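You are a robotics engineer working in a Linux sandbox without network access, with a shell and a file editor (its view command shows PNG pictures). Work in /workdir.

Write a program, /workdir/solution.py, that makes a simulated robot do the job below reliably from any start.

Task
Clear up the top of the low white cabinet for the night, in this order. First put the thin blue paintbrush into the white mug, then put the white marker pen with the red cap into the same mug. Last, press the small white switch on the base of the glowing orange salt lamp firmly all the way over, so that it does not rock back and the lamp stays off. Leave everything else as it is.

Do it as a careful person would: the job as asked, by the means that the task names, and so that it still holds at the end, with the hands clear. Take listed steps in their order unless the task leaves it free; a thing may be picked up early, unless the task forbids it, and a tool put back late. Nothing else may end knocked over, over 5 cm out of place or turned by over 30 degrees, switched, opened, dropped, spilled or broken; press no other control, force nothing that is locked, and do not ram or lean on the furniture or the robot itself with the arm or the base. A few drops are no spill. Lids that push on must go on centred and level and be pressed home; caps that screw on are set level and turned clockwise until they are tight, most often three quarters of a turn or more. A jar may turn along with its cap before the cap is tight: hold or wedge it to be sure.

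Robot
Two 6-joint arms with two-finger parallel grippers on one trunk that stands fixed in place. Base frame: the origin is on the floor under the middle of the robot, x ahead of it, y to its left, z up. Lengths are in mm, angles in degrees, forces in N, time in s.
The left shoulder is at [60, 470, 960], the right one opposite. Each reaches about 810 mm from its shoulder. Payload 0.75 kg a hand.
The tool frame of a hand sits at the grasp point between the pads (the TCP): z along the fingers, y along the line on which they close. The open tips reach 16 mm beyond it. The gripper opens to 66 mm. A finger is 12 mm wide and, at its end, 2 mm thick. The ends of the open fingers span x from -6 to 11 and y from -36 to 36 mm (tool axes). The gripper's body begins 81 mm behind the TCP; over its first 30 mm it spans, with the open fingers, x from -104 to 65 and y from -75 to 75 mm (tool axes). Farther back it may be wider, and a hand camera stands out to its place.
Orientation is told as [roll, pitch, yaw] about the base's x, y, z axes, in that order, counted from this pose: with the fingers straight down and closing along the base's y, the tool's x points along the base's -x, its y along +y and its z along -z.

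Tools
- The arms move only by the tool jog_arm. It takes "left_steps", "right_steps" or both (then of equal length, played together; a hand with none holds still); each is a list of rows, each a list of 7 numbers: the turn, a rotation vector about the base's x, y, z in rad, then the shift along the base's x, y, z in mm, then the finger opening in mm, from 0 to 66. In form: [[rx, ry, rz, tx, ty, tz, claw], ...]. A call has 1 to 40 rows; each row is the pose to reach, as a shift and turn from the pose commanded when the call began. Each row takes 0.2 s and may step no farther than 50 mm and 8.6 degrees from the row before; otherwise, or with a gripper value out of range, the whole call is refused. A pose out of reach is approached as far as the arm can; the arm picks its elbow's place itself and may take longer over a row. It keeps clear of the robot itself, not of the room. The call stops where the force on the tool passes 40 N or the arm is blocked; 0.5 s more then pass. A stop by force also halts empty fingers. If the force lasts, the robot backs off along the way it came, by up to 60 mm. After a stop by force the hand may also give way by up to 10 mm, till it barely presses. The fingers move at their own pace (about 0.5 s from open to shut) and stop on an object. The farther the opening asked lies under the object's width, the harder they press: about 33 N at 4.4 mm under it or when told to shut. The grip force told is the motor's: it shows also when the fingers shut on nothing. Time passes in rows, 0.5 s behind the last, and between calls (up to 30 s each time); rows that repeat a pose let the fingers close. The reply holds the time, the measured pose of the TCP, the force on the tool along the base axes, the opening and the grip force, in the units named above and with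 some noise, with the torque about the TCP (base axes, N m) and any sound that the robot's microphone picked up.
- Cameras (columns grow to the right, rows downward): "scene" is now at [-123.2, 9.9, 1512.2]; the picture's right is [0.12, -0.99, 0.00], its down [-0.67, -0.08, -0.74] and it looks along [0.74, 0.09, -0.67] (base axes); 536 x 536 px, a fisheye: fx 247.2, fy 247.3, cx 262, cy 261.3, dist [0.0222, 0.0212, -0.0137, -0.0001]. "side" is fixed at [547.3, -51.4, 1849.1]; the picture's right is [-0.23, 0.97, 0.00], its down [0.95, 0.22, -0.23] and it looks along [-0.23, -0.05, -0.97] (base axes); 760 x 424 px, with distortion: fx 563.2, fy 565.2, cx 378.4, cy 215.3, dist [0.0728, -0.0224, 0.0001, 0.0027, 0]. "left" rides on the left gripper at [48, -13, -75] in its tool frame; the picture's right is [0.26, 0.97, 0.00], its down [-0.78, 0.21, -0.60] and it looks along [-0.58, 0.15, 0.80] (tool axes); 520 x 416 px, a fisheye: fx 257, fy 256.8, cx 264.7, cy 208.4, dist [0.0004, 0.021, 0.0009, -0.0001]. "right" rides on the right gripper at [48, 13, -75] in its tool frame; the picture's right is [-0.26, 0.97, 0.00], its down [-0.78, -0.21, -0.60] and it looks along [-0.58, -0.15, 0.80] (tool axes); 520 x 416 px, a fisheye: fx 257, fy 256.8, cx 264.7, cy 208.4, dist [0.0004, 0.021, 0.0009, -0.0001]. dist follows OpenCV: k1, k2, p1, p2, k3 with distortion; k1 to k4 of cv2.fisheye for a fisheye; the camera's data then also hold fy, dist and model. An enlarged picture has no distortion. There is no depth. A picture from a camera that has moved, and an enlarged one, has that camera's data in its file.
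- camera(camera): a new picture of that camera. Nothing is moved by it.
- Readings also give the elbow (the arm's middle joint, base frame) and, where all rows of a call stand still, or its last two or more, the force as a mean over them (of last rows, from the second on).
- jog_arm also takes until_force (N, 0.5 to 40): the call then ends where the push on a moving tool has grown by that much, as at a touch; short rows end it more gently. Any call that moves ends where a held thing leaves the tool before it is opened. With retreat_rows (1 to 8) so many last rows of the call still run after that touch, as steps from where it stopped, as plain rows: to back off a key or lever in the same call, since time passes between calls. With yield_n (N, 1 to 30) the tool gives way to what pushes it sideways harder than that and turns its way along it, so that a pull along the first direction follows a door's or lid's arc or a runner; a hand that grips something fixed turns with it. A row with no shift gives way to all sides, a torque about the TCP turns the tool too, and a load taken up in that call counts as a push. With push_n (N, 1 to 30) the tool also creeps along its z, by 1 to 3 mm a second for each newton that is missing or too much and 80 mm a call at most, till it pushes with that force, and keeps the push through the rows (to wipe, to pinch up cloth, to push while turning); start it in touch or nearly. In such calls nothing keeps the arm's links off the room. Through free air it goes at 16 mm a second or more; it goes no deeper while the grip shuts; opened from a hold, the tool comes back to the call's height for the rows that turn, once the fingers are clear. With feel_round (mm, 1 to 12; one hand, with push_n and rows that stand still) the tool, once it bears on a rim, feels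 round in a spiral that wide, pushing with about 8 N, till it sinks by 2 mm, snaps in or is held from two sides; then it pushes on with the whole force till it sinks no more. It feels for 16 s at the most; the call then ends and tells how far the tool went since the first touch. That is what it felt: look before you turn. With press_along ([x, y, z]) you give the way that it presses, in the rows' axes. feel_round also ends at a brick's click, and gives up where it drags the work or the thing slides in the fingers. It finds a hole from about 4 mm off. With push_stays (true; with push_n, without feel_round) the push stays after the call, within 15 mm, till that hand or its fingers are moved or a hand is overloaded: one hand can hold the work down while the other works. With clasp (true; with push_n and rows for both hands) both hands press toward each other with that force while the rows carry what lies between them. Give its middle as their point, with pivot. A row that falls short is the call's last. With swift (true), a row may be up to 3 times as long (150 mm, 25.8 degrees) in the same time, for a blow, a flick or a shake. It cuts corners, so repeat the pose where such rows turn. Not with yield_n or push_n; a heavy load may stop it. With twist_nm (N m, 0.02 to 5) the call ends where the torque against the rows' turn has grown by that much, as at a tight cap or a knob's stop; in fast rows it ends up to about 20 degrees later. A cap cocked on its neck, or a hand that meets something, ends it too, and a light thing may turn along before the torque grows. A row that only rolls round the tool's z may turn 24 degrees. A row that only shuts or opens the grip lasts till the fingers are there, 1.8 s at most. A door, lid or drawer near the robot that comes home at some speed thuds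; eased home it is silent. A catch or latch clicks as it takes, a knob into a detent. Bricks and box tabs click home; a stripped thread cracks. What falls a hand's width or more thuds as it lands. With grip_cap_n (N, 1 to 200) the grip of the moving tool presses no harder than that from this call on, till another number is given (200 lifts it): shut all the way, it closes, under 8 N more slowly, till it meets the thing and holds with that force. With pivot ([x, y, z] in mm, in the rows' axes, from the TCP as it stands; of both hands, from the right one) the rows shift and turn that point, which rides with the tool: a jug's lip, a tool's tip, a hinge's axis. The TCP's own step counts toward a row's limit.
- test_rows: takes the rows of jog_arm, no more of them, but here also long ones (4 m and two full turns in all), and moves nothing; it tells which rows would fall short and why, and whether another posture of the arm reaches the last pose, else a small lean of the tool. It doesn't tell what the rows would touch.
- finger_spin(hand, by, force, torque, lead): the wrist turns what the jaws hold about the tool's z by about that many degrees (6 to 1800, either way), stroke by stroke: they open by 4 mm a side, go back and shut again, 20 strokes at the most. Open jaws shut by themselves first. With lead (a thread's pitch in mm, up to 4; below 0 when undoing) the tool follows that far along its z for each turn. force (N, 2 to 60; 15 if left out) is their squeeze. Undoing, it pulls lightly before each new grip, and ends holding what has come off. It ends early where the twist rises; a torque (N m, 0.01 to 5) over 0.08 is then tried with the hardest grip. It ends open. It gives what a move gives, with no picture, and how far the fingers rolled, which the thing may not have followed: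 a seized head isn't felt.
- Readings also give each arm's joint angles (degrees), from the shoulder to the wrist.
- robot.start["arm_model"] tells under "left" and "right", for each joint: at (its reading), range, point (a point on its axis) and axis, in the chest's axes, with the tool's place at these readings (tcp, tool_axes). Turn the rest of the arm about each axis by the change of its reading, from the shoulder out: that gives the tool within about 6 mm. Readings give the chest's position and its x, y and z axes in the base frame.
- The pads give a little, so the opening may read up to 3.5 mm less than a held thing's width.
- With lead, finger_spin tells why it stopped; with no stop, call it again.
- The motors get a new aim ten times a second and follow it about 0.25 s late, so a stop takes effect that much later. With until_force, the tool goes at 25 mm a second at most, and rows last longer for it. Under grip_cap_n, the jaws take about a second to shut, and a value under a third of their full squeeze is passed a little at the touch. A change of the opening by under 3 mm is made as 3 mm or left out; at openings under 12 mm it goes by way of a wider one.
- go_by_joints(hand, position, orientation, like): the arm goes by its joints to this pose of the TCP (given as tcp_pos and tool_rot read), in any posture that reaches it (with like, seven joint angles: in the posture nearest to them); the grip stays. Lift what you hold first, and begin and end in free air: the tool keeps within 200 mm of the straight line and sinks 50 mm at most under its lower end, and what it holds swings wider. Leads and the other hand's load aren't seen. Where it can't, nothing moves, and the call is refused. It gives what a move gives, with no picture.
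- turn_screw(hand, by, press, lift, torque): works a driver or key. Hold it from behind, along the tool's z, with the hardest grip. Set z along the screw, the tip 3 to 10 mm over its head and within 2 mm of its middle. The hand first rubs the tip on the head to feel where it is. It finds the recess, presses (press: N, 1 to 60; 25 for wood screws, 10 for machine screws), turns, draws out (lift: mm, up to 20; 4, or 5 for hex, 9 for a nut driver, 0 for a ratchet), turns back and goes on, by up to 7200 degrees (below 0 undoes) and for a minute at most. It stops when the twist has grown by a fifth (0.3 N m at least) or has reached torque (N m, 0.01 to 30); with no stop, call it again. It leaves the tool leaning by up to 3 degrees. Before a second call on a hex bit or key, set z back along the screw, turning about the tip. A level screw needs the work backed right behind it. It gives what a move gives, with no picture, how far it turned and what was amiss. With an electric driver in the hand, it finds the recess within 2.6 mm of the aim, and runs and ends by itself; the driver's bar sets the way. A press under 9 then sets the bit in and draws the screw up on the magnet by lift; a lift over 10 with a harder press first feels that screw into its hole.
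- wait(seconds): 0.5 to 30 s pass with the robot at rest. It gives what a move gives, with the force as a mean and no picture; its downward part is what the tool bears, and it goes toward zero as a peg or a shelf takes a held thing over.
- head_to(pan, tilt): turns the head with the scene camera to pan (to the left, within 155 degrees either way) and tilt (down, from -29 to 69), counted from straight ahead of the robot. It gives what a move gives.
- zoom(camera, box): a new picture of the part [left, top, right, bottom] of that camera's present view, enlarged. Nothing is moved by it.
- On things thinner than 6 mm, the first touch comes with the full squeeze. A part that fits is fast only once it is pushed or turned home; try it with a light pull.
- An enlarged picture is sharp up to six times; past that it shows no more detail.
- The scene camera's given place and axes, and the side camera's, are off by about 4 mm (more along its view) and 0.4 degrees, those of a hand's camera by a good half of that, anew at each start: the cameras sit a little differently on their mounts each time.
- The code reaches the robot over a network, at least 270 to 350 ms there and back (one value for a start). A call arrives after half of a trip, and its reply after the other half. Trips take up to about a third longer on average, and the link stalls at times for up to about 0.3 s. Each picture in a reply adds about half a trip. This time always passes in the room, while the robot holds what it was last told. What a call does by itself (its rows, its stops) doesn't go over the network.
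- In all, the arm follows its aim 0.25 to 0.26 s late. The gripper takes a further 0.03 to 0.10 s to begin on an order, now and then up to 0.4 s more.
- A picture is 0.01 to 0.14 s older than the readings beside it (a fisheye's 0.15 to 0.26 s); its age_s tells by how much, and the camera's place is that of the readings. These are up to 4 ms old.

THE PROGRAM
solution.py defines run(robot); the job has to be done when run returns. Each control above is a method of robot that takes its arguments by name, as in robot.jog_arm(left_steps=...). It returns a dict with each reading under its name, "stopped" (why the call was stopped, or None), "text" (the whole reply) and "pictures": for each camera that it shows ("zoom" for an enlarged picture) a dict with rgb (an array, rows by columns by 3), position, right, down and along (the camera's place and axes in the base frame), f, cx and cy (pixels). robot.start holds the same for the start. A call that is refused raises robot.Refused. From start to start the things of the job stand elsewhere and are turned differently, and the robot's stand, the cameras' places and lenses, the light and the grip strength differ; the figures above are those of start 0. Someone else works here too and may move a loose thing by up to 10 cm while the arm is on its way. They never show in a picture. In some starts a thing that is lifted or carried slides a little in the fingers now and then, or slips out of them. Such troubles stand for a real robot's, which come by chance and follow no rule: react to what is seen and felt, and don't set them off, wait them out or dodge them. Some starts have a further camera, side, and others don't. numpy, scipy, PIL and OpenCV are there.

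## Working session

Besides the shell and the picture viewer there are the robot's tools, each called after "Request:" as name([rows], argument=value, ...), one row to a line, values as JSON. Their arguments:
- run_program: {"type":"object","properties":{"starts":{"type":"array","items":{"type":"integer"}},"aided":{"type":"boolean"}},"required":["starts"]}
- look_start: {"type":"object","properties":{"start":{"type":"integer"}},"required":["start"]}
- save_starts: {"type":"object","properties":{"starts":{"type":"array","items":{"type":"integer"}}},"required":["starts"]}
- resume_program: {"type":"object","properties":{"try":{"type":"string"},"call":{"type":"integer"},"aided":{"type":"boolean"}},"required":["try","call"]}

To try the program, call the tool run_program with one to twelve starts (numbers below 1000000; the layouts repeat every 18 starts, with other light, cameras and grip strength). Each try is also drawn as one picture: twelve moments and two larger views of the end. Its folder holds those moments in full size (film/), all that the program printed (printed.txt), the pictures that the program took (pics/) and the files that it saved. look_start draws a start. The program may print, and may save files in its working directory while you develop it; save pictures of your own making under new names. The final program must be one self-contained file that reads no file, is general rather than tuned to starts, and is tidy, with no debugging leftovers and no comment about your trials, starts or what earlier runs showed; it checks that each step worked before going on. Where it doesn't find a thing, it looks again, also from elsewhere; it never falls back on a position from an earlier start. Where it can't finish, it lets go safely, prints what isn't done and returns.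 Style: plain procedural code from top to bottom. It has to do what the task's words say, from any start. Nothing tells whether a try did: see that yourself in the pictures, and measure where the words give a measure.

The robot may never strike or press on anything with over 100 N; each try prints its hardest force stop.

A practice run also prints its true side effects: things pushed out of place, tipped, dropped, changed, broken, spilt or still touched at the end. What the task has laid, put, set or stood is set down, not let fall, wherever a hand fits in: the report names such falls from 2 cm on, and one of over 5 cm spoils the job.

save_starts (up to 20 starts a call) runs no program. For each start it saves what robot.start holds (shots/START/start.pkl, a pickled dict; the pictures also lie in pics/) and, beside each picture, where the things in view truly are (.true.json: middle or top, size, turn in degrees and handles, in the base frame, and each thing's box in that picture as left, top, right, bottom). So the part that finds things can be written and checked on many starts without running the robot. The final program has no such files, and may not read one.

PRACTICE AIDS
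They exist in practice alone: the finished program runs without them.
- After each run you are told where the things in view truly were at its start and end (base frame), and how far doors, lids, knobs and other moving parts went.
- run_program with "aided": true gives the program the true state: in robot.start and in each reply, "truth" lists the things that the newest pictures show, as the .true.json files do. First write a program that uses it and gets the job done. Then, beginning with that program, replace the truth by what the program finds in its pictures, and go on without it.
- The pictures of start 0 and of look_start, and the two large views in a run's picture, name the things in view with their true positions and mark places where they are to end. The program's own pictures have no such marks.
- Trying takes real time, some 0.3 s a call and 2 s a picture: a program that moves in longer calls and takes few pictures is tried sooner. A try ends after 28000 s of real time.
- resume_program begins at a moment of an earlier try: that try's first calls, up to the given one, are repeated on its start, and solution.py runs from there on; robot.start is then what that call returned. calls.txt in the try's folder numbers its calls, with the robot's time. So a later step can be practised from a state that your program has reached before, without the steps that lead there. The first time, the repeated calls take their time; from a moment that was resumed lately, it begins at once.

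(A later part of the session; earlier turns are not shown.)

```bash
cd /workdir && cat src/f_move.py src/g_look.py src/h_steps.py src/i_run.py
```

```text
# ---------------------------------------------------------------- moving

def pose_of(world, hand):
    turn = Rotation.from_euler("xyz", world["reply"][hand + "_tool_rot"], degrees=True)
    return np.array(world["reply"][hand + "_tcp_pos"]), turn.as_matrix() @ FINGERS_DOWN


def joints_of(world, hand):
    return inverse(hand, *pose_of(world, hand))


def jog(robot, world, hand, rows):
    world["reply"] = robot.jog_arm(**{hand + "_steps": [[*map(float, row), float(world["opening"][hand])] for row in rows]})
    if world["reply"]["stopped"]:
        world["trail"][hand] = np.zeros(6)
        raise Trouble(f"the {hand} arm stopped: {world['reply']['stopped']}")


def set_fingers(robot, world, hand, opening):
    """Open or shut the fingers, and tell how wide they stand then."""
    world["opening"][hand] = opening
    jog(robot, world, hand, np.zeros((3, 6)))
    return world["reply"][hand + "_gripper_width"]


def follow(robot, world, hand, path, pace=1.0):
    """Lead the arm through these joint angles.  Each joint trails its aim by its friction, so the aims run ahead."""
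    path = np.vstack([joints_of(world, hand), path])
    places, axes, _ = forward(hand, path)
    turns = np.degrees(Rotation.from_matrix(axes[1:] @ np.swapaxes(axes[:-1], 1, 2)).magnitude())
    length = np.append(0, np.cumsum(np.maximum(np.linalg.norm(np.diff(places, axis=0), axis=1) / 22, turns / 4.5) / pace + 1e-6))
    marks = np.linspace(0, length[-1], int(length[-1]) + 2)
    path = np.stack([np.interp(marks, length, angles) for angles in path.T], -1)
    trails = [world["trail"][hand]]
    for step in np.diff(path, axis=0):
        trails.append(np.clip(trails[-1] + step / 0.25, -1, 1))
    world["trail"][hand] = trails[-1]
    places, axes, _ = forward(hand, path + JOINT_LAG * trails)
    for first in range(0, len(path) - 1, 40):
        rows = slice(first + 1, first + 41)
        jog(robot, world, hand, np.hstack([Rotation.from_matrix(axes[rows] @ axes[first].T).as_rotvec(), places[rows] - places[first]]))


def shift_by(robot, world, hand, shift, pace=0.5):
    place, axes = pose_of(world, hand)
    follow(robot, world, hand, inverse(hand, np.linspace(place, place + shift, 6)[1:], axes), pace)


def move_to(robot, world, hand, place, axes, within=2.0):
    """Go straight to a pose near by, and correct until the readings agree."""
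    for _ in range(4):
        path = inverse(hand, np.linspace(pose_of(world, hand)[0], place, 4)[1:], axes)
        if (path < JOINT_LOW).any() or (path > JOINT_HIGH).any() or abs(path[-1] - joints_of(world, hand)).max() > 100:
            raise Trouble(f"the {hand} arm can't reach its place")
        follow(robot, world, hand, path, 0.6)
        REPORT("  move", pose_of(world, hand)[0] - place)
        if np.linalg.norm(pose_of(world, hand)[0] - place) < within:
            break


def travel(robot, world, hand, place, axes, load=None):
    follow(robot, world, hand, plan_path(world, hand, inverse(hand, place, axes), load))
    REPORT("  travel", pose_of(world, hand)[0] - place)


def feel_along(robot, world, hand, way, expected, most):
    """Creep along the way (a shift for each mm) till the hand stalls, or by `most` mm.  Tells how far it got.

    The joints' friction shows as force and makes the hand stick now and then, so a touch needs both: the hand stays
    behind its aim, and the force is high.
    """
    start = pose_of(world, hand)[0]
    gone = behind = 0.0
    shift_by(robot, world, hand, 8 * way)
    while gone < most:
        gone = (pose_of(world, hand)[0] - start) @ way / (way @ way)
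        step = 7 if expected - gone > 18 and not behind else 3
        shift_by(robot, world, hand, step * way)
        gain = (pose_of(world, hand)[0] - start) @ way / (way @ way) - gone
        gone, behind = gone + gain, behind + step - gain if gain < 0.65 * step else 0.0
        push = -unit(way) @ world["reply"][hand + "_contact_force"]
        REPORT("  feel", round(expected - gone, 1), round(gain, 1), pose_of(world, hand)[0] - start - gone * way, world["reply"][hand + "_contact_force"])
        if behind > 4.5 and gain < 0.8 and push > 9 or behind > 11:
            jog(robot, world, hand, [[0, 0, 0, *(2 - behind) * way]])
            break
    return gone


def sink(robot, world, hand, goal, beyond):
    """Sink toward the goal, and that much beyond it, till something bears the hand.  Tells how far over the goal it ends."""
    down = goal - pose_of(world, hand)[0]
    return -down[2] - feel_along(robot, world, hand, down / -down[2], -down[2], beyond - down[2])


def park_place(hand):
    return xyz(220, -450 * SIDE[hand], HIGH_Z)


def park(robot, world):
    """Take both hands out of the head camera's view of the top."""
    for hand in SIDE:
        if np.linalg.norm(pose_of(world, hand)[0] - park_place(hand)) < 40:
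            continue
        if "tall" in world:
            travel(robot, world, hand, park_place(hand), FINGERS_DOWN)
        else:
            follow(robot, world, hand, np.linspace(joints_of(world, hand), inverse(hand, park_place(hand), FINGERS_DOWN), 30))


# ---------------------------------------------------------------- looking

def camera_view(robot, camera):
    return with_masks(robot.camera(camera=camera)["pictures"][camera])


def scene_zoom(robot, world, points):
    """An enlarged picture of the head camera that takes in these points."""
    pixels, size = project(world["wide"], points), world["wide"]["rgb"].shape[0]
    width = int(min(np.ptp(pixels, axis=0).max(), size / 2))
    left, top = np.clip((pixels.min(0) + pixels.max(0) - width) / 2, 0, size - 1 - width).astype(int).tolist()
    pic = robot.zoom(camera="scene", box=[left, top, left + width, top + width])["pictures"]["zoom"]
    return {**pic, "position": pic["position"] + world["shift"]}


def turn_head(robot, world, pan):
    robot.head_to(pan=float(pan), tilt=HEAD_TILT)
    world["wide"] = camera_view(robot, "scene")


def find_cabinet(robot, world):
    """Look round for the lit lamp, and find the cabinet top under it."""
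    for pan in (0, 40, -40):
        turn_head(robot, world, pan)
        lamp = find_glow(world["wide"])
        top = None if lamp is None else find_top(world["wide"], cloud(lamp * [1, 1, 0], [80, 150, 45], 5000))
        if top is not None:
            x, y, _ = lamp - world["wide"]["position"]
            world.update(top=top, lamp=lamp, pan=np.degrees(np.arctan2(y, x)))
            return
    raise Trouble("the cabinet with the lit lamp is not to be seen")


def find_fixtures(world, pic):
    """Note the top, the lamp, the mug and what else stands there.  Tells whether the picture shows them."""
    top, glow = find_top(pic, cloud(world["top"], [10, 10, 1.5], 400)), find_glow(pic)
    if top is None:
        return False
    switch = find_switch(pic, world["lamp"] if glow is None else glow, top[2] + 180)
    mug = find_mug(pic, top_cells(top, 3))
    if switch is None or mug is None:
        return False
    world.setdefault("side", np.sign(switch[4]))
    world.update(view=pic, top=top, tab=switch[:3], knob=switch[4], lamp=lamp_middle(switch[:3]), mug=mug,
                 handle=find_handle(pic, mug), tall=find_tall_things(pic, top, mug, switch[:3]))
    world["done"]["switch"] = glow is None and -world["side"] * switch[4] > 0.35 * KNOB_TRAVEL
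    return True


def survey(robot, world):
    """Find everything on the top afresh, with the hands out of the way, and note which steps are done."""
    park(robot, world)
    if "top" not in world:
        find_cabinet(robot, world)
    thirds = [placed(world["top"], xyz(*grid([-220, 200], [y - 190, y + 190], [TOP_Z]))) for y in (-300, 0, 300)]
    for glance in (0, 15, -15):
        turn_head(robot, world, world["pan"] + glance)
        pic = with_masks(stitched([scene_zoom(robot, world, np.vstack([part, part[2:] + 130 * UP])) for part in thirds]))
        if find_fixtures(world, pic):
            break
    else:
        raise Trouble("the mug or the lamp's switch is not to be seen")
    world["rods"] = {}
    for kind in RODS:
        lying, lying_fit = find_lying(pic, kind, world["top"], world["mug"])
        standing, standing_fit = find_standing(pic, kind, world["mug"])
        REPORT("survey", kind, "lying", lying, round(lying_fit, 2), "standing", standing, round(standing_fit, 2))
        world["done"][kind] = standing_fit + (0.15 if kind in world["let go"] else -0.1) > max(lying_fit, 0.35)
        if world["done"][kind] or lying_fit > 0.3:
            world["rods"][kind] = standing if world["done"][kind] else lying
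    REPORT(MARK("survey", pic, np.vstack([world["mug"]] + [rod_points(k, r, 8) for k, r in world["rods"].items()]), world["mug"] + 37 * heading(np.arange(0, 360, 30))))


def search_from_above(robot, world, kind):
    """Look with the hand cameras for a rod that the head camera doesn't show."""
    for hand in SIDE:
        rows, columns, _ = robot.start["pictures"][hand]["rgb"].shape
        for x, y in ((450, 400), (340, 150)):
            travel(robot, world, hand, xyz(x, -y * SIDE[hand], HIGH_Z), FINGERS_DOWN)
            sightings = []
            for left, top in zip(*grid([0.02, 0.38], [0.02, 0.38])):
                box = np.multiply([left, top, left + 0.6, top + 0.6], [columns, rows] * 2).astype(int).tolist()
                sightings.append(find_lying(with_masks(robot.zoom(camera=hand, box=box)["pictures"]["zoom"]), kind, world["top"], slack=1.0))
            rod, fit = max(sightings, key=lambda sighting: sighting[1])
            REPORT("search", hand, rod, [round(s[1], 2) for s in sightings])
            if fit > 0.45:
                park(robot, world)
                return laid_level(kind, rod, 0)
        park(robot, world)
    raise Trouble(f"the {kind} is not to be seen")


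def correct_scene(world, error):
    """The hand camera sees things that much off from where the head camera put them."""
    shift = world["shift"] + error * [1, 1, 0]
    change = shift * min(1, 25 / (np.linalg.norm(shift) + 1e-9)) - world["shift"]
    for place in [world[name] for name in ("shift", "top", "tab", "lamp", "mug", "handle", "tall")] + list(world["rods"].values()):
        place[..., :2] += change[:2]


# ---------------------------------------------------------------- the steps

def pick_up(robot, world, kind, plan):
    """Take the lying rod, steering by the hand camera."""
    hand, hold, rod = plan["hand"], plan["hold"], world["rods"][kind]
    set_fingers(robot, world, hand, RODS[kind]["opening"])
    place, axes = lying_pose(hold, rod, plan["bank"])
    travel(robot, world, hand, place + HOVER * UP, axes)
    station = -hold[:3] @ hold[3:]
    for look in range(4):
        found, fit = find_lying(camera_view(robot, hand), kind, world["top"], slack=1.0)
        REPORT("look", kind, found, round(fit, 2))
        if fit < 0.2:
            raise Trouble(f"the {kind} is no longer where it lay")
        found = laid_level(kind, found, station)
        error = found[:3] - rod[:3] + station * (found[3:] - rod[3:])
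        REPORT("  error", error, round(angle_between(found[3:], rod[3:]), 1))
        if np.linalg.norm(error) > 40 or angle_between(found[3:], rod[3:]) > 18:
            raise Trouble(f"the {kind} has been moved")
        if look == 0:
            correct_scene(world, error)
        rod = world["rods"][kind] = found
        place, axes = lying_pose(hold, rod, plan["bank"])
        move_to(robot, world, hand, place + 25 * UP, axes)
        if look > 0 and np.linalg.norm(np.cross(error, rod[3:])) < 6:
            break
    height = sink(robot, world, hand, place, 16)
    if height > 16:
        raise Trouble(f"the fingers met something over the {kind}")
    world["held"] = {"hand": hand, "kind": kind, "hold": hold, "home": rod}
    width = set_fingers(robot, world, hand, 0)
    REPORT("grip", kind, "height", round(height, 1), "width", width)
    check_grip(world)
    shift_by(robot, world, hand, LIFT * UP)
    REPORT("lifted", world["reply"][hand + "_gripper_width"])
    check_grip(world)


def holding(world):
    held = world["held"]
    return world["reply"][held["hand"] + "_gripper_width"] > 0.4 * RODS[held["kind"]]["radius"]


def check_grip(world):
    if not holding(world):
        raise Trouble(f"the {world['held']['kind']} is not in the fingers")


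def lay_down(robot, world, rod, bank):
    """Lay the held rod there on the top, and lift the hand off it."""
    hand, kind, hold = (world["held"][key] for key in ("hand", "kind", "hold"))
    place, axes = lying_pose(hold, rod, bank)
    travel(robot, world, hand, place + LIFT * UP, axes, (kind, hold))
    check_grip(world)
    move_to(robot, world, hand, place + 25 * UP, axes, 4)
    sink(robot, world, hand, place, 16)
    world["held"], world["rods"][kind] = None, rod
    set_fingers(robot, world, hand, RODS[kind]["opening"])
    shift_by(robot, world, hand, HOVER * UP)


def mug_view(robot, world):
    """A close picture of the mug and what hangs over it, and where the mug stands in it."""
    pic = with_masks(scene_zoom(robot, world, world["mug"] + xyz(*grid([-130, 130], [-150, 150], [-30, 90]))))
    cells = top_cells(world["top"], 3)
    return pic, find_mug(pic, cells[np.linalg.norm((cells - world["mug"])[:, :2], axis=1) < 130])


def line_up(robot, world, end):
    """Hang the held rod over the mug, steering by the head camera.  Tells the tool's move down to the mug's floor."""
    hand, kind, hold = (world["held"][key] for key in ("hand", "kind", "hold"))
    way = None
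    for look in range(8):
        if way is None:
            way = plan_way(world, kind, hand, hold, end)
            over, inside, axes = mug_poses(world, kind, hold, end, way)
            down = inside - over
            travel(robot, world, hand, over + 20 * UP, axes, (kind, hold))
        move_to(robot, world, hand, over, axes, 3)
        check_grip(world)
        pic, mug = mug_view(robot, world)
        REPORT("mug moved", None if mug is None else mug - world["mug"])
        if mug is None:
            raise Trouble("the mug is no longer to be seen")
        if np.linalg.norm(mug - world["mug"]) > 15:
            world["mug"], world["handle"], way = mug, find_handle(pic, mug), None
            continue
        tip, fit = find_held(pic, kind, hold, end, *pose_of(world, hand))
        error = mug + xyz(*way[3:], MUG_GAP) - tip
        REPORT("held", "expected", carried(hold, *pose_of(world, hand)), "fit", round(fit, 2), "tip error", error)
        REPORT("handcam", robot.camera(camera=hand) and "")
        if fit < 0.25:
            raise Trouble(f"the {kind} is not to be seen in the hand")
        if np.linalg.norm(error[:2]) < 7:
            return down + error
        over = pose_of(world, hand)[0] + error
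    raise Trouble(f"the {kind} won't line up with the mug")


def stand_in_mug(robot, world, end):
    """Set the held rod on the mug's floor, and let go once it is seen to be inside."""
    hand, kind, hold = (world["held"][key] for key in ("hand", "kind", "hold"))
    down = line_up(robot, world, end)
    over, axes = pose_of(world, hand)
    height = sink(robot, world, hand, over + down, 20)
    pic, mug = mug_view(robot, world)
    REPORT("in mug", round(height, 1), mug)
    moved = mug is not None and np.linalg.norm(mug - world["mug"]) > 20
    if height > 25 or moved or shows_before_mug(pic, kind, world["mug"]):
        move_to(robot, world, hand, over, axes, 5)
        world["mug"] = world["mug"] if mug is None else mug
        raise Trouble(f"the {kind} didn't go into the mug")
    world["held"], world["rods"][kind] = None, carried(hold, *pose_of(world, hand))
    world["let go"].add(kind)
    set_fingers(robot, world, hand, RODS[kind]["opening"])
    shift_by(robot, world, hand, retreat(axes))


def push_switch(robot, world):
    """Set the fingers astride the knob, steering by the hand camera, and push it over against its stop."""
    hand, *slant = plan_switch(world)
    set_fingers(robot, world, hand, SWITCH_OPENING)
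    place, axes = switch_pose(world, *slant)
    away = unit(UP - axes[:, 2])
    travel(robot, world, hand, place + HOVER * away, axes)
    for look in range(4):
        switch = find_switch(camera_view(robot, hand), lamp_middle(world["tab"]), world["tab"][2], slack=1.0)
        if switch is None:
            raise Trouble("the hand camera doesn't show the switch")
        error = (switch[:3] - world["tab"]) * [1, 1, 0]
        correct_scene(world, error)
        world["tab"], world["knob"] = switch[:3], switch[4]
        place, axes = switch_pose(world, *slant)
        place += switch[3] * UP
        move_to(robot, world, hand, place + (24 * UP if look else 32 * away), axes)
        if look > 0 and np.linalg.norm(error) < 4:
            break
    height = sink(robot, world, hand, place, 12)
    REPORT("switch touch", round(height, 1), robot.camera(camera=hand) and "")
    feel_along(robot, world, hand, switch_way(world), 16, 23)
    REPORT("switch pushed", robot.camera(camera=hand) and "")
    shift_by(robot, world, hand, HOVER * away - 8 * switch_way(world))


def move_rod(robot, world, kind):
    """Bring the rod into the mug, or to a place from where it can be brought there."""
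    if kind not in world["rods"]:
        world["rods"][kind] = search_from_above(robot, world, kind)
    plan = plan_pick(world, kind)
    REPORT("plan", plan)
    if plan["risk"] > MOST_RISK:
        raise Trouble(f"the {kind} lies where no hand can take it safely")
    pick_up(robot, world, kind, plan)
    if "laid" in plan:
        lay_down(robot, world, plan["laid"], plan["lay bank"])
    else:
        stand_in_mug(robot, world, plan["end"])


def back_off(robot, world):
    """Lift the hands clear of the top, and lay down what is still held."""
    held = world["held"]
    if held and not holding(world):
        world["held"] = None
        set_fingers(robot, world, held["hand"], RODS[held["kind"]]["opening"])
    for hand in SIDE:
        place, axes = pose_of(world, hand)
        if place[2] < TOP_Z + LIFT:
            shift_by(robot, world, hand, LIFT * unit(UP - axes[:, 2]))
    if world["held"]:
        lay_down(robot, world, *plan_rest(world, held["kind"], held["hand"], held["hold"], held["home"]))


def run(robot):
    world = {"reply": robot.start, "shift": np.zeros(3), "held": None, "let go": set(), "done": dict.fromkeys(STEPS, False),
             "trail": {hand: np.zeros(6) for hand in SIDE}, "opening": {hand: robot.start[hand + "_gripper_width"] for hand in SIDE}}
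    tries = dict.fromkeys(STEPS, 0)
    for _ in range(len(STEPS) * TRIES):
        try:
            back_off(robot, world)
            survey(robot, world)
            step = next((name for name in STEPS if not world["done"][name]), None)
            if step is None or tries[step] == TRIES:
                break
            tries[step] += 1
            if step == "switch":
                push_switch(robot, world)
            else:
                move_rod(robot, world, step)
        except (Trouble, robot.Refused) as trouble:
            print(f"Trying again: {trouble}.")
    try:
        back_off(robot, world)
        park(robot, world)
    except (Trouble, robot.Refused) as trouble:
        print(f"The hands may not be clear: {trouble}.")
    for name, words in STEPS.items():
        print(f"{'Done' if world['done'][name] else 'Not done'}: {words}.")
```

```bash
cd /workdir && cat dev/build.py dev/wrap.py dev/lib.py dev/show.py dev/mont.py; ls runs | tail -20
```

```text
import glob,sys,re
src=''.join(open(f).read() for f in sorted(glob.glob('/workdir/src/[a-x]_*.py')))
if 'final' in sys.argv:
    src=''.join(l for l in src.splitlines(True) if not l.lstrip().startswith('REPORT('))
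    src=re.sub(r'\n{4,}','\n\n\n',src).rstrip()+'\n'
else:
    for f in sys.argv[1:]: src+='\n'+open(f).read()
    src+=open('/workdir/dev/wrap.py').read()
compile(src,'solution.py','exec'); open('/workdir/solution.py','w').write(src); print(len(src.splitlines()),'lines')


# ---- development wrapper
import time as _time, pickle as _pickle, traceback as _tb
np.set_printoptions(precision=2, suppress=True, linewidth=220)
_S = {"n": 0, "pics": 0, "clock": 0}
_log = open("log.txt", "w")
def REPORT(*a):
    _log.write("[%d p%d %.0fs] " % (_S["n"], _S["pics"], _S["clock"]) + " ".join(str(x) for x in a) + "\n"); _log.flush()
def MARK(name, pic, *sets):
    im = np.ascontiguousarray(pic["rgb"][..., ::-1])
    for pts, col in zip(sets, [(0, 255, 0), (255, 0, 255), (0, 255, 255)]):
        for u, v in project(pic, np.reshape(pts, (-1, 3))):
            if abs(u) < 5000 and abs(v) < 5000: cv2.circle(im, (int(round(u * 4)), int(round(v * 4))), 6, col, -1, shift=2)
    cv2.imwrite("m%03d_%s.png" % (_S["n"], name), im)
    _pickle.dump({k: v for k, v in pic.items() if k == "rgb" or np.ndim(v) < 2}, open("m%03d_%s.pkl" % (_S["n"], name), "wb"))
    return ""
_print = print
def print(*a):
    REPORT("PRINT", *a); _print(*a)
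class _Robot:
    def __init__(self, robot):
        self._r = robot; self.start = robot.start; self.Refused = robot.Refused
    def __getattr__(self, name):
        f = getattr(self._r, name)
        def call(**kw):
            r = f(**kw); _S["n"] += 1; _S["clock"] = r.get("clock", _S["clock"])
            _S["pics"] += len(r.get("pictures") or {})
            odd = [l for l in r["text"].split("\n") if any(w in l for w in ("reach", "sound", "heard", "thud", "click", "stopped"))]
            if odd: REPORT("TEXT", name, odd)
            if r.get("truth") and r.get("pictures"):
                REPORT("    truth", [(t["name"], t["centre"], t.get("yaw"), t.get("now")) for t in r["truth"] if t["name"] in ("art brush", "marker pen", "mug", "lamp switch")])
            return r
        return call
_run = run
def run(robot):
    t = _time.time()
    try:
        _run(_Robot(robot))
    except Exception:
        REPORT(_tb.format_exc()); _print("CRASH", _tb.format_exc()[-600:])
    _print("calls", _S["n"], "pics", _S["pics"], "sim %.0f s real %.0f s" % (_S["clock"], _time.time() - t))
if "PROBE" not in globals():
    def PROBE(*a): return ""
import sys,pickle,time,json,glob,os; sys.path.insert(0,'/workdir/dev')
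from mont import mont
LOG=[]
def REPORT(*a): LOG.append(a)
def MARK(*a): return ""
for f in sorted(glob.glob('/workdir/src/[a-x]_*.py')): exec(compile(open(f).read(),f,'exec'))
np.set_printoptions(precision=1,suppress=True,linewidth=200)
def truth(T):
    o={}
    for k,n in (('brush','art brush'),('marker','marker pen')):
        o[k]=np.append(T[n]['centre'],heading(T[n]['yaw']))
    m=T['mug']; o['mug']=(np.array(m['centre'])-19*heading(m['yaw']))*[1,1,0]+835*UP; o['myaw']=m['yaw']
    sw=T['lamp switch']; ax=unit(np.array(sw['axis'])); yaw=np.degrees(np.arctan2(ax[1],ax[0]))-90
    t=np.array(sw['centre'])-5*ax; o['tab']=np.array([t[0],t[1],yaw+180])
    c=t+66*heading(yaw)-20*ax; o['top']=np.array([c[0],c[1],yaw])
    return o
def draw(pic,pts,col=(0,255,0),im=None):
    if im is None: im=np.ascontiguousarray(pic['rgb'][...,::-1])
    for u,v in project(pic,np.asarray(pts,float).reshape(-1,3)):
        if abs(u)<5000 and abs(v)<5000: cv2.circle(im,(int(round(u*4)),int(round(v*4))),6,col,-1,shift=2)
    return im
def rodpts(kind,r): return r[:3]+np.linspace(-.5,.5,6)[:,None]*RODS[kind]['length']*r[3:]
_risk=risk; _maximise=maximise; TERMS=[]
def explain(on=True):
    """after each maximise, re-evaluate the best with the risk terms recorded"""
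    global maximise
    def m(score,g,j,rounds=20):
        global risk
        p,v=_maximise(score,g,j,rounds); out=[]
        def r(margin):
            x=_risk(margin); f=sys._getframe(1); names=[]
            line=f.f_lineno
            while f.f_code.co_name!='score': names.append(f.f_code.co_name[:-5]); f=f.f_back
            if np.max(x)>0.08: out.append('%s:%d=%.2f'%(names[-1],line,np.max(x)))
            return x
        risk=r; score(p[None]); risk=_risk
        TERMS.append((-v,p,out)); return p,v
    maximise=m if on else _maximise
def load(path):
    j=json.load(open(path[:-4]+'.json')); p={k:(np.array(v) if isinstance(v,list) else v) for k,v in j.items()}
    p['rgb']=cv2.imread(path)[...,::-1].copy(); return p
import sys,re,glob
"""show.py RUN [-f] : compact log"""
d=glob.glob('/workdir/runs/'+sys.argv[1]+'*')[0]; full='-f' in sys.argv; last=None
for l in open(d+'/log.txt'):
    l=l.rstrip()
    if 'truth' in l:
        t=eval(l[l.index('truth')+6:]); s=' '.join('%s%s%s'%(n.split()[-1][:5],[int(v) for v in c],int(y) if y is not None else now) for n,c,y,now in t)
        if s!=last: print('      T',s)
        last=s; continue
    if not full and re.search(r'\]\s+(move|feel|travel|mug fit|path|handcam|lifted|plan \{)',l): continue
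    print(re.sub(r'\s+',' ',l)[:190])
import sys,cv2,numpy as np,os
def mont(fs,out,cols,h=420):
    ims=[]
    for f in fs:
        i=cv2.imread(f) if isinstance(f,str) else f
        i=cv2.resize(i,(int(i.shape[1]*h/i.shape[0]),h),interpolation=cv2.INTER_AREA if i.shape[0]>h else cv2.INTER_LINEAR)
        if isinstance(f,str): cv2.putText(i,os.path.basename(f)[:-4],(4,14),0,0.5,(0,255,0),1)
        ims.append(i)
    rows=[np.hstack(ims[k:k+cols]) for k in range(0,len(ims),cols)]
    W=max(r.shape[1] for r in rows)
    cv2.imwrite(out,np.vstack([np.pad(r,((0,0),(0,W-r.shape[1]),(0,0))) for r in rows]))
if __name__=='__main__':
    mont(sys.argv[4:],sys.argv[1],int(sys.argv[2]),int(sys.argv[3]))
011_start0
012_start0
012_start1
013_start1
013_start2
013_start3
013_start9
014_start19
014_start2
014_start21
014_start23
014_start27
014_start31
015_start23
016_start20
016_start22
016_start24
016_start25
016_start26
016_start28
```

View /workdir/runs/016_start22/m208_survey.png

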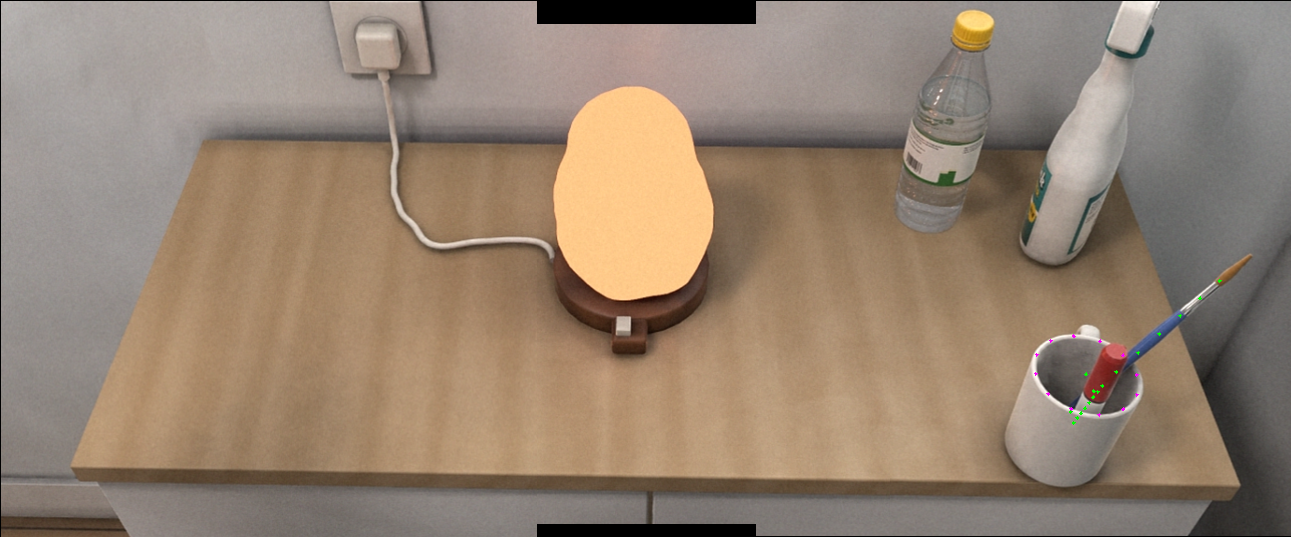

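```bash
cd /workdir && python3 dev/show.py 016_start22 | tail -50; python3 dev/mont.py v/a.png 3 416 runs/016_start26/pics/{059,070,081,083,120,130}_right.png
```

```text
[155 p35 266s] error [ 4.32 -1.1 0. ] 0.4
[165 p35 277s] grip marker height 1.1 width 19.1
[166 p35 279s] way [ 50.07 2.12 1.07 -17.85 -3.31] 0.45
      T brush[428, -351, 839]-71 mug[434, -326, 787]-20 pen[393, -315, 933]108 switc[520, 25, 764]5.0
[169 p36 289s] mug moved [1.25 1.11 0. ]
[169 p36 289s] held errors [ 2.93 -1.88 -10.14 4.48 -1.99 -0.92 -1.74 -0.06]
[169 p36 289s] held expected [ 390.7 -322.79 926.73 0.02 0.04 1. ] fit 0.78 tip error [ 5.36 -5.95 4.83]
      T brush[428, -351, 839]-71 mug[434, -326, 787]-20 pen[393, -315, 933]107 switc[520, 25, 764]5.0
      T brush[428, -351, 839]-71 mug[434, -326, 787]-20 pen[399, -322, 937]112 switc[520, 25, 764]5.0
[172 p38 291s] mug moved [1.42 1.14 0. ]
[172 p38 291s] held errors [ 0.58 -1.25 -5.65 8.89 -1.09 -1.59 -0.39 -0.82]
[172 p38 291s] held expected [ 396.79 -329.5 929.27 0.01 0.04 1. ] fit 0.77 tip error [0.34 0.95 0.63]
      T brush[428, -351, 839]-71 mug[434, -326, 787]-20 pen[401, -322, 815]108 switc[520, 25, 764]5.0
[200 p40 319s] in mug -11.5 [ 409.48 -320.59 835. ]
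      T brush[428, -351, 839]-71 mug[434, -326, 787]-20 pen[402, -324, 814]54 switc[520, 25, 764]5.0
[208 p44 333s] switch [514.56 16.47 179.26 0. -4.22] 0.94
[208 p44 333s] survey brush lying [ 517.94 -428.14 744.7 0.66 -0.75 0. ] 0.58 standing [ 421.9 -354.17 835.74 0.2 -0.58 0.79] 0.25
[208 p44 333s] survey marker lying [ 449.42 -372.02 749. -0.91 0.42 0. ] 0.01 standing [ 402.66 -328.65 806.63 -0.42 0.2 0.88] 0.48
[208 p44 333s]
[208 p44 333s] plans brush [0.25 0.28]
[211 p45 345s] look brush None 0.0
[211 p45 345s] PRINT Trying again: the brush is no longer where it lay.
[217 p49 352s] switch [514.69 16.28 179.5 0. -4.65] 0.94
[217 p49 352s] survey brush lying [ 518.18 -427.98 744.7 0.66 -0.75 0. ] 0.58 standing [ 420.59 -352.69 837.2 0.18 -0.57 0.8 ] 0.25
[217 p49 352s] survey marker lying [ 446.35 -350.75 749. -0.6 0.8 0. ] 0.0 standing [ 400.93 -329.71 807.29 -0.37 0.25 0.89] 0.46
[217 p49 352s]
[217 p49 352s] plans brush [0.23 0.25]
[220 p50 364s] look brush None 0.0
[220 p50 364s] PRINT Trying again: the brush is no longer where it lay.
[226 p54 372s] switch [514.6 15.89 179.81 0. -4.91] 0.94
[226 p54 372s] survey brush lying [ 517.99 -428.14 744.7 0.66 -0.75 0. ] 0.58 standing [ 422.13 -354.15 835.75 0.2 -0.58 0.79] 0.25
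[226 p54 372s] survey marker lying [ 448.33 -352.17 749. -0.59 0.81 0. ] 0.0 standing [ 401.66 -329.67 807.01 -0.4 0.22 0.89] 0.48
[226 p54 372s]
[226 p54 372s] plans brush [0.25 0.28]
[229 p55 383s] look brush None 0.0
[229 p55 383s] PRINT Trying again: the brush is no longer where it lay.
[235 p59 390s] switch [514.94 16.07 179.68 0. -4.6 ] 0.93
[235 p59 390s] survey brush lying [ 518.06 -428.2 744.7 0.66 -0.75 0. ] 0.58 standing [ 422. -354.09 835.74 0.2 -0.58 0.79] 0.25
[235 p59 390s] survey marker lying [ 438.04 -343.85 749. -0.47 0.88 0. ] 0.0 standing [ 402.44 -328.92 806.78 -0.41 0.21 0.89] 0.47
[235 p59 390s]
[235 p59 390s] plans brush [0.25 0.27]
[238 p60 401s] look brush None 0.0
[238 p60 401s] PRINT Trying again: the brush is no longer where it lay.
[244 p64 409s] switch [514.59 15.81 179.68 0. -5. ] 0.94
[244 p64 409s] survey brush lying [ 518.19 -428.02 744.7 0.66 -0.75 0. ] 0.58 standing [ 421.95 -354.3 835.74 0.2 -0.58 0.79] 0.25
[244 p64 409s] survey marker lying [ 444.36 -348.72 749. -0.53 0.85 0. ] 0.0 standing [ 389.6 -317.83 813.43 0.1 -0.15 0.98] 0.46
[244 p64 409s]
[244 p64 409s] PRINT Not done: put the paintbrush into the mug.
[244 p64 409s] PRINT Done: put the marker into the mug.
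[244 p64 409s] PRINT Not done: switch the lamp off.
```

View /workdir/v/a.png

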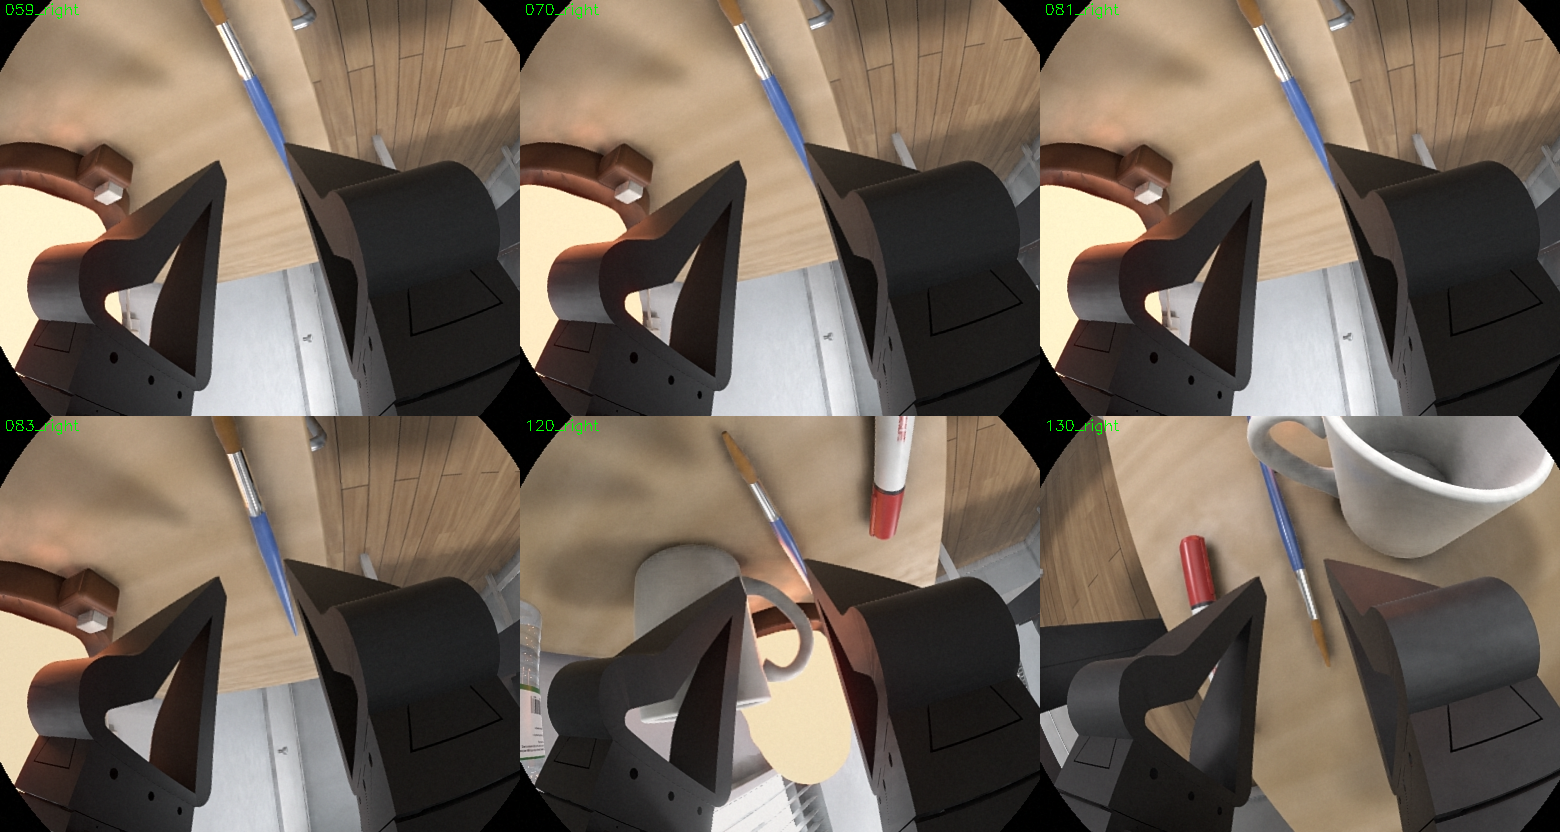

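```bash
cd /workdir && python3 dev/show.py 016_start26 | cut -c1-170 | sed -n 1,140p
```

```text
      T brush[545, 277, 745]-48 mug[609, -141, 787]142 pen[476, -165, 749]75 switc[570, 25, 764]5.0
[9 p5 12s] switch [560.65 15.16 179.67 0. -4.96] 0.94
[9 p5 12s] survey brush lying [537.37 270.76 744.7 0.68 -0.74 0. ] 0.95 standing [ 577.88 -140.84 836.69 -0.59 0.14 0.8 ] -0.09
[9 p5 12s] survey marker lying [ 464.62 -167.72 749. 0.29 0.96 0. ] 0.87 standing [ 618.03 -154.96 810.74 0.25 0.22 -0.94] 0.05
[9 p5 12s]
[9 p5 12s] plans brush [22.18 21.99 0.79 0.79 0.79 0.79]
[12 p6 28s] look brush [549.23 274.37 741.15 0.7 -0.72 0. ] 0.92
[12 p6 28s] error [11.62 3.38 0. ] 1.6
[14 p7 30s] look brush [549. 275.75 743.47 0.7 -0.72 0.02] 0.92
[14 p7 30s] error [-0.2 1.41 0. ] 0.2
[25 p7 43s] grip brush height 1.6 width 7.0
      T brush[466, 63, 745]-94 mug[609, -141, 787]142 pen[476, -165, 749]75 switc[570, 25, 764]5.0
[44 p11 72s] switch [572.81 19.05 179.69 0. -4.76] 0.94
[44 p11 72s] survey brush lying [469.88 62.48 744.7 -0.04 -1. 0. ] 0.87 standing [ 588.84 -140.22 837.02 -0.6 0.05 0.8 ] -0.09
[44 p11 72s] survey marker lying [ 476.84 -164.46 749. 0.29 0.96 0. ] 0.87 standing [ 627.14 -164.01 812.1 0.13 -0.23 -0.96] 0.05
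[44 p11 72s]
[44 p11 72s] plans brush [0.25 0.25]
[47 p12 86s] look brush [467.46 -17.14 743.86 0.04 -1. 0.02] 0.15
[47 p12 86s] PRINT Trying again: the brush is no longer where it lay.
[53 p16 96s] switch [572.95 18.99 179.21 0. -4.78] 0.94
[53 p16 96s] survey brush lying [469.62 62.21 744.7 -0.04 -1. 0. ] 0.86 standing [ 589.38 -139.87 836.2 -0.6 0.13 0.79] -0.09
[53 p16 96s] survey marker lying [ 476.75 -165.01 749. 0.24 0.97 0. ] 0.87 standing [ 629.53 -148.2 811.05 0.27 0.17 -0.95] 0.05
[53 p16 96s]
[53 p16 96s] plans brush [0.25 0.25]
[56 p17 109s] look brush [466.64 -9.11 743.48 0.03 -1. 0.04] 0.21
[56 p17 109s] error [ -0.02 -71.31 0. ] 3.9
[56 p17 109s] PRINT Trying again: the brush has been moved.
[62 p21 119s] switch [572.48 18.83 179.65 0. -4.91] 0.93
[62 p21 119s] survey brush lying [469.64 62.73 744.7 -0.04 -1. 0. ] 0.86 standing [ 587.54 -145.83 836.02 -0.58 0.18 0.79] -0.09
[62 p21 119s] survey marker lying [ 476.27 -164.46 749. 0.27 0.96 0. ] 0.85 standing [ 627.22 -150.24 811.59 0.27 -0.1 -0.96] 0.05
[62 p21 119s]
[62 p21 119s] plans brush [0.26 0.25]
[65 p22 132s] look brush [463.19 60. 741.93 0.06 -1. 0.01] 0.36
[65 p22 132s] error [-1.99 -2.67 0. ] 5.9
[67 p23 134s] look brush [462.53 56.43 738.19 0.03 -0.99 0.15] 0.54
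[67 p23 134s] error [-2.04 -3.19 0. ] 1.8
[81 p23 150s] grip brush height -2.0 width 6.7
[82 p23 152s] way [ 8.49 18.37 -2.49 1.28 -3.35] 0.13
      T brush[681, -153, 959]-128 mug[609, -141, 787]142 pen[476, -165, 749]75 switc[570, 25, 764]5.0
[86 p24 163s] mug moved [0.44 0.14 0. ]
[86 p24 163s] held errors [24.6 4.64 28.51 -5.53 4.88 -1.22 -4.62 -0.85]
[86 p24 163s] held expected [ 657.5 -157.13 966.26 0.32 0.01 0.95] fit 0.17 tip error [-102.25 -0.49 -3.72]
      T brush[681, -153, 960]-128 mug[609, -141, 787]142 pen[476, -165, 749]75 switc[570, 25, 764]5.0
[87 p25 163s] PRINT Trying again: the brush is not to be seen in the hand.
[88 p25 172s] TEXT jog_arm ['stopped in row 26 (right hand): the held thing left the tool; the commanded pose is now the measured one']
[88 p25 172s] PRINT Trying again: the right arm stopped: stopped in row 26 (right hand): the held thing left the tool; the commanded pose is now the measured one.
      T brush[557, -108, 745]-102 mug[609, -141, 787]142 pen[476, -165, 749]75 switc[570, 25, 764]5.0
[95 p29 182s] switch [570.4 16.18 179.16 0. -4.91] 0.93
[95 p29 182s] survey brush lying [ 556.47 -110.1 744.7 -0.19 -0.98 0. ] 0.81 standing [ 584.28 -153.4 835.82 -0.61 0.09 0.79] -0.09
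[95 p29 182s] survey marker lying [ 474.91 -167.19 749. 0.27 0.96 0. ] 0.84 standing [ 622.17 -153.22 812.54 0.24 0.03 -0.97] 0.05
[95 p29 182s]
[95 p29 182s] plans brush [3.86 3.98 1.8 1.74 1.7 1.7 ]
[98 p30 198s] look brush [ 597.39 -390.21 744.7 -0.4 0.92 0. ] -0.0
[98 p30 198s] PRINT Trying again: the brush is no longer where it lay.
[104 p34 206s] switch [570.4 16.1 179.12 0. -4.98] 0.93
[104 p34 206s] survey brush lying [ 556.57 -109.66 744.7 -0.19 -0.98 -0. ] 0.81 standing [ 584.91 -149.16 835.78 -0.61 0.09 0.79] -0.09
[104 p34 206s] survey marker lying [ 474.38 -167.14 749. 0.27 0.96 0. ] 0.85 standing [ 625.77 -169.59 812.64 0.18 -0.15 -0.97] 0.05
[104 p34 206s]
[104 p34 206s] plans brush [3.83 3.94 1.75 1.75 1.8 1.9 ]
[107 p35 223s] look brush [560.51 18.53 744.85 -0.15 -0.99 -0. ] 0.2
[107 p35 223s] error [ 7.04 127.67 0. ] 2.5
[107 p35 223s] PRINT Trying again: the brush has been moved.
[113 p39 232s] switch [570.42 16.13 178.96 0. -4.92] 0.94
[113 p39 232s] survey brush lying [ 556.41 -110.21 744.7 -0.19 -0.98 0. ] 0.81 standing [ 584.23 -151.28 836.08 -0.59 0.17 0.79] -0.09
[113 p39 232s] survey marker lying [ 474.95 -167.19 749. 0.27 0.96 0. ] 0.84 standing [ 622.23 -157.73 811.8 0.27 -0.06 -0.96] 0.05
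[113 p39 232s]
[113 p39 232s] plans brush [3.84 3.96 1.67 1.6 1.7 1.63]
[116 p40 248s] look brush [ 543. -102.33 745.32 -0.11 -0.99 -0.03] 0.32
[116 p40 248s] error [-7.19 6.97 -0. ] 4.3
[118 p41 250s] look brush [ 541.16 -101.54 741.27 -0.1 -0.99 0.01] 0.42
[118 p41 250s] error [-0.82 0.64 0. ] 0.7
[131 p41 265s] grip brush height -5.0 width 5.4
      T brush[581, -339, 745]-141 mug[650, -178, 787]-172 pen[476, -165, 749]75 switc[570, 25, 764]5.0
[154 p45 299s] switch [563.38 23.35 179.2 0. -4.8 ] 0.93
[154 p45 299s] survey brush lying [ 574.69 -331.11 744.7 -0.76 -0.64 0. ] 0.86 standing [ 621.34 -164.29 836.22 -0.58 0.18 0.79] -0.09
[154 p45 299s] survey marker lying [ 467.38 -160.09 749. 0.29 0.96 0. ] 0.85 standing [ 663.47 -172.49 812.94 0.16 -0.14 -0.98] 0.08
[154 p45 299s]
[154 p45 299s] plans brush [0.11 0.16]
[157 p46 312s] look brush [ 575.49 -332.2 740.93 -0.7 -0.71 0.01] 0.65
[157 p46 312s] error [ 3.25 -3.75 0. ] 5.1
[159 p47 315s] look brush [ 576.18 -328.88 744.41 -0.7 -0.71 0. ] 0.71
[159 p47 315s] error [0.7 3.3 0. ] 0.0
[172 p47 329s] grip brush height -3.1 width 7.9
[173 p47 331s] way [ 3.13 17.7 -1.21 1.19 -3.59] 0.14
[175 p47 342s] TEXT jog_arm ['stops so far: 1, the hardest at 40 N', 'stopped in row 3 (right hand): the force on the tool passed its limit at 40 N (the readings are from
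[175 p47 342s] PRINT Trying again: the right arm stopped: stopped in row 3 (right hand): the force on the tool passed its limit at 40 N (the readings are from after the s
[176 p47 351s] TEXT jog_arm ['stops so far: 1, the hardest at 40 N']
[177 p47 352s] TEXT jog_arm ['stops so far: 1, the hardest at 40 N']
[178 p47 353s] TEXT jog_arm ['stops so far: 1, the hardest at 40 N']
[179 p47 354s] TEXT jog_arm ['stops so far: 1, the hardest at 40 N']
[180 p47 355s] TEXT jog_arm ['stops so far: 1, the hardest at 40 N']
[181 p47 356s] TEXT jog_arm ['stops so far: 1, the hardest at 40 N']
[182 p47 358s] TEXT jog_arm ['stops so far: 1, the hardest at 40 N']
[183 p47 359s] TEXT jog_arm ['stops so far: 1, the hardest at 40 N']
[184 p47 360s] TEXT jog_arm ['stops so far: 1, the hardest at 40 N']
[185 p47 361s] TEXT jog_arm ['stops so far: 1, the hardest at 40 N']
[186 p47 362s] TEXT jog_arm ['stops so far: 1, the hardest at 40 N']
[187 p47 363s] TEXT jog_arm ['stops so far: 1, the hardest at 40 N']
[188 p47 364s] TEXT jog_arm ['stops so far: 1, the hardest at 40 N']
[189 p47 366s] TEXT jog_arm ['stops so far: 1, the hardest at 40 N']
[190 p47 374s] TEXT jog_arm ['stops so far: 1, the hardest at 40 N']
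[191 p47 376s] TEXT head_to ['stops so far: 1, the hardest at 40 N']
      T brush[562, -342, 745]-144 mug[650, -178, 787]-172 pen[476, -165, 749]75 switc[570, 25, 764]5.0
[195 p51 376s] switch [567.23 19.62 179.2 0. -4.99] 0.94
[195 p51 376s] survey brush lying [ 559.28 -337.56 744.7 -0.79 -0.61 0. ] 0.85 standing [ 625.94 -161.28 835.74 -0.58 0.2 0.79] -0.09
[195 p51 376s] survey marker lying [ 470.39 -163.82 749. 0.29 0.96 0. ] 0.87 standing [ 666.82 -175.79 813.03 0.16 -0.14 -0.98] 0.07
[195 p51 376s]
[195 p51 376s] PRINT Not done: put the paintbrush into the mug.
[195 p51 376s] PRINT Not done: put the marker into the mug.
[195 p51 376s] PRINT Not done: switch the lamp off.
```

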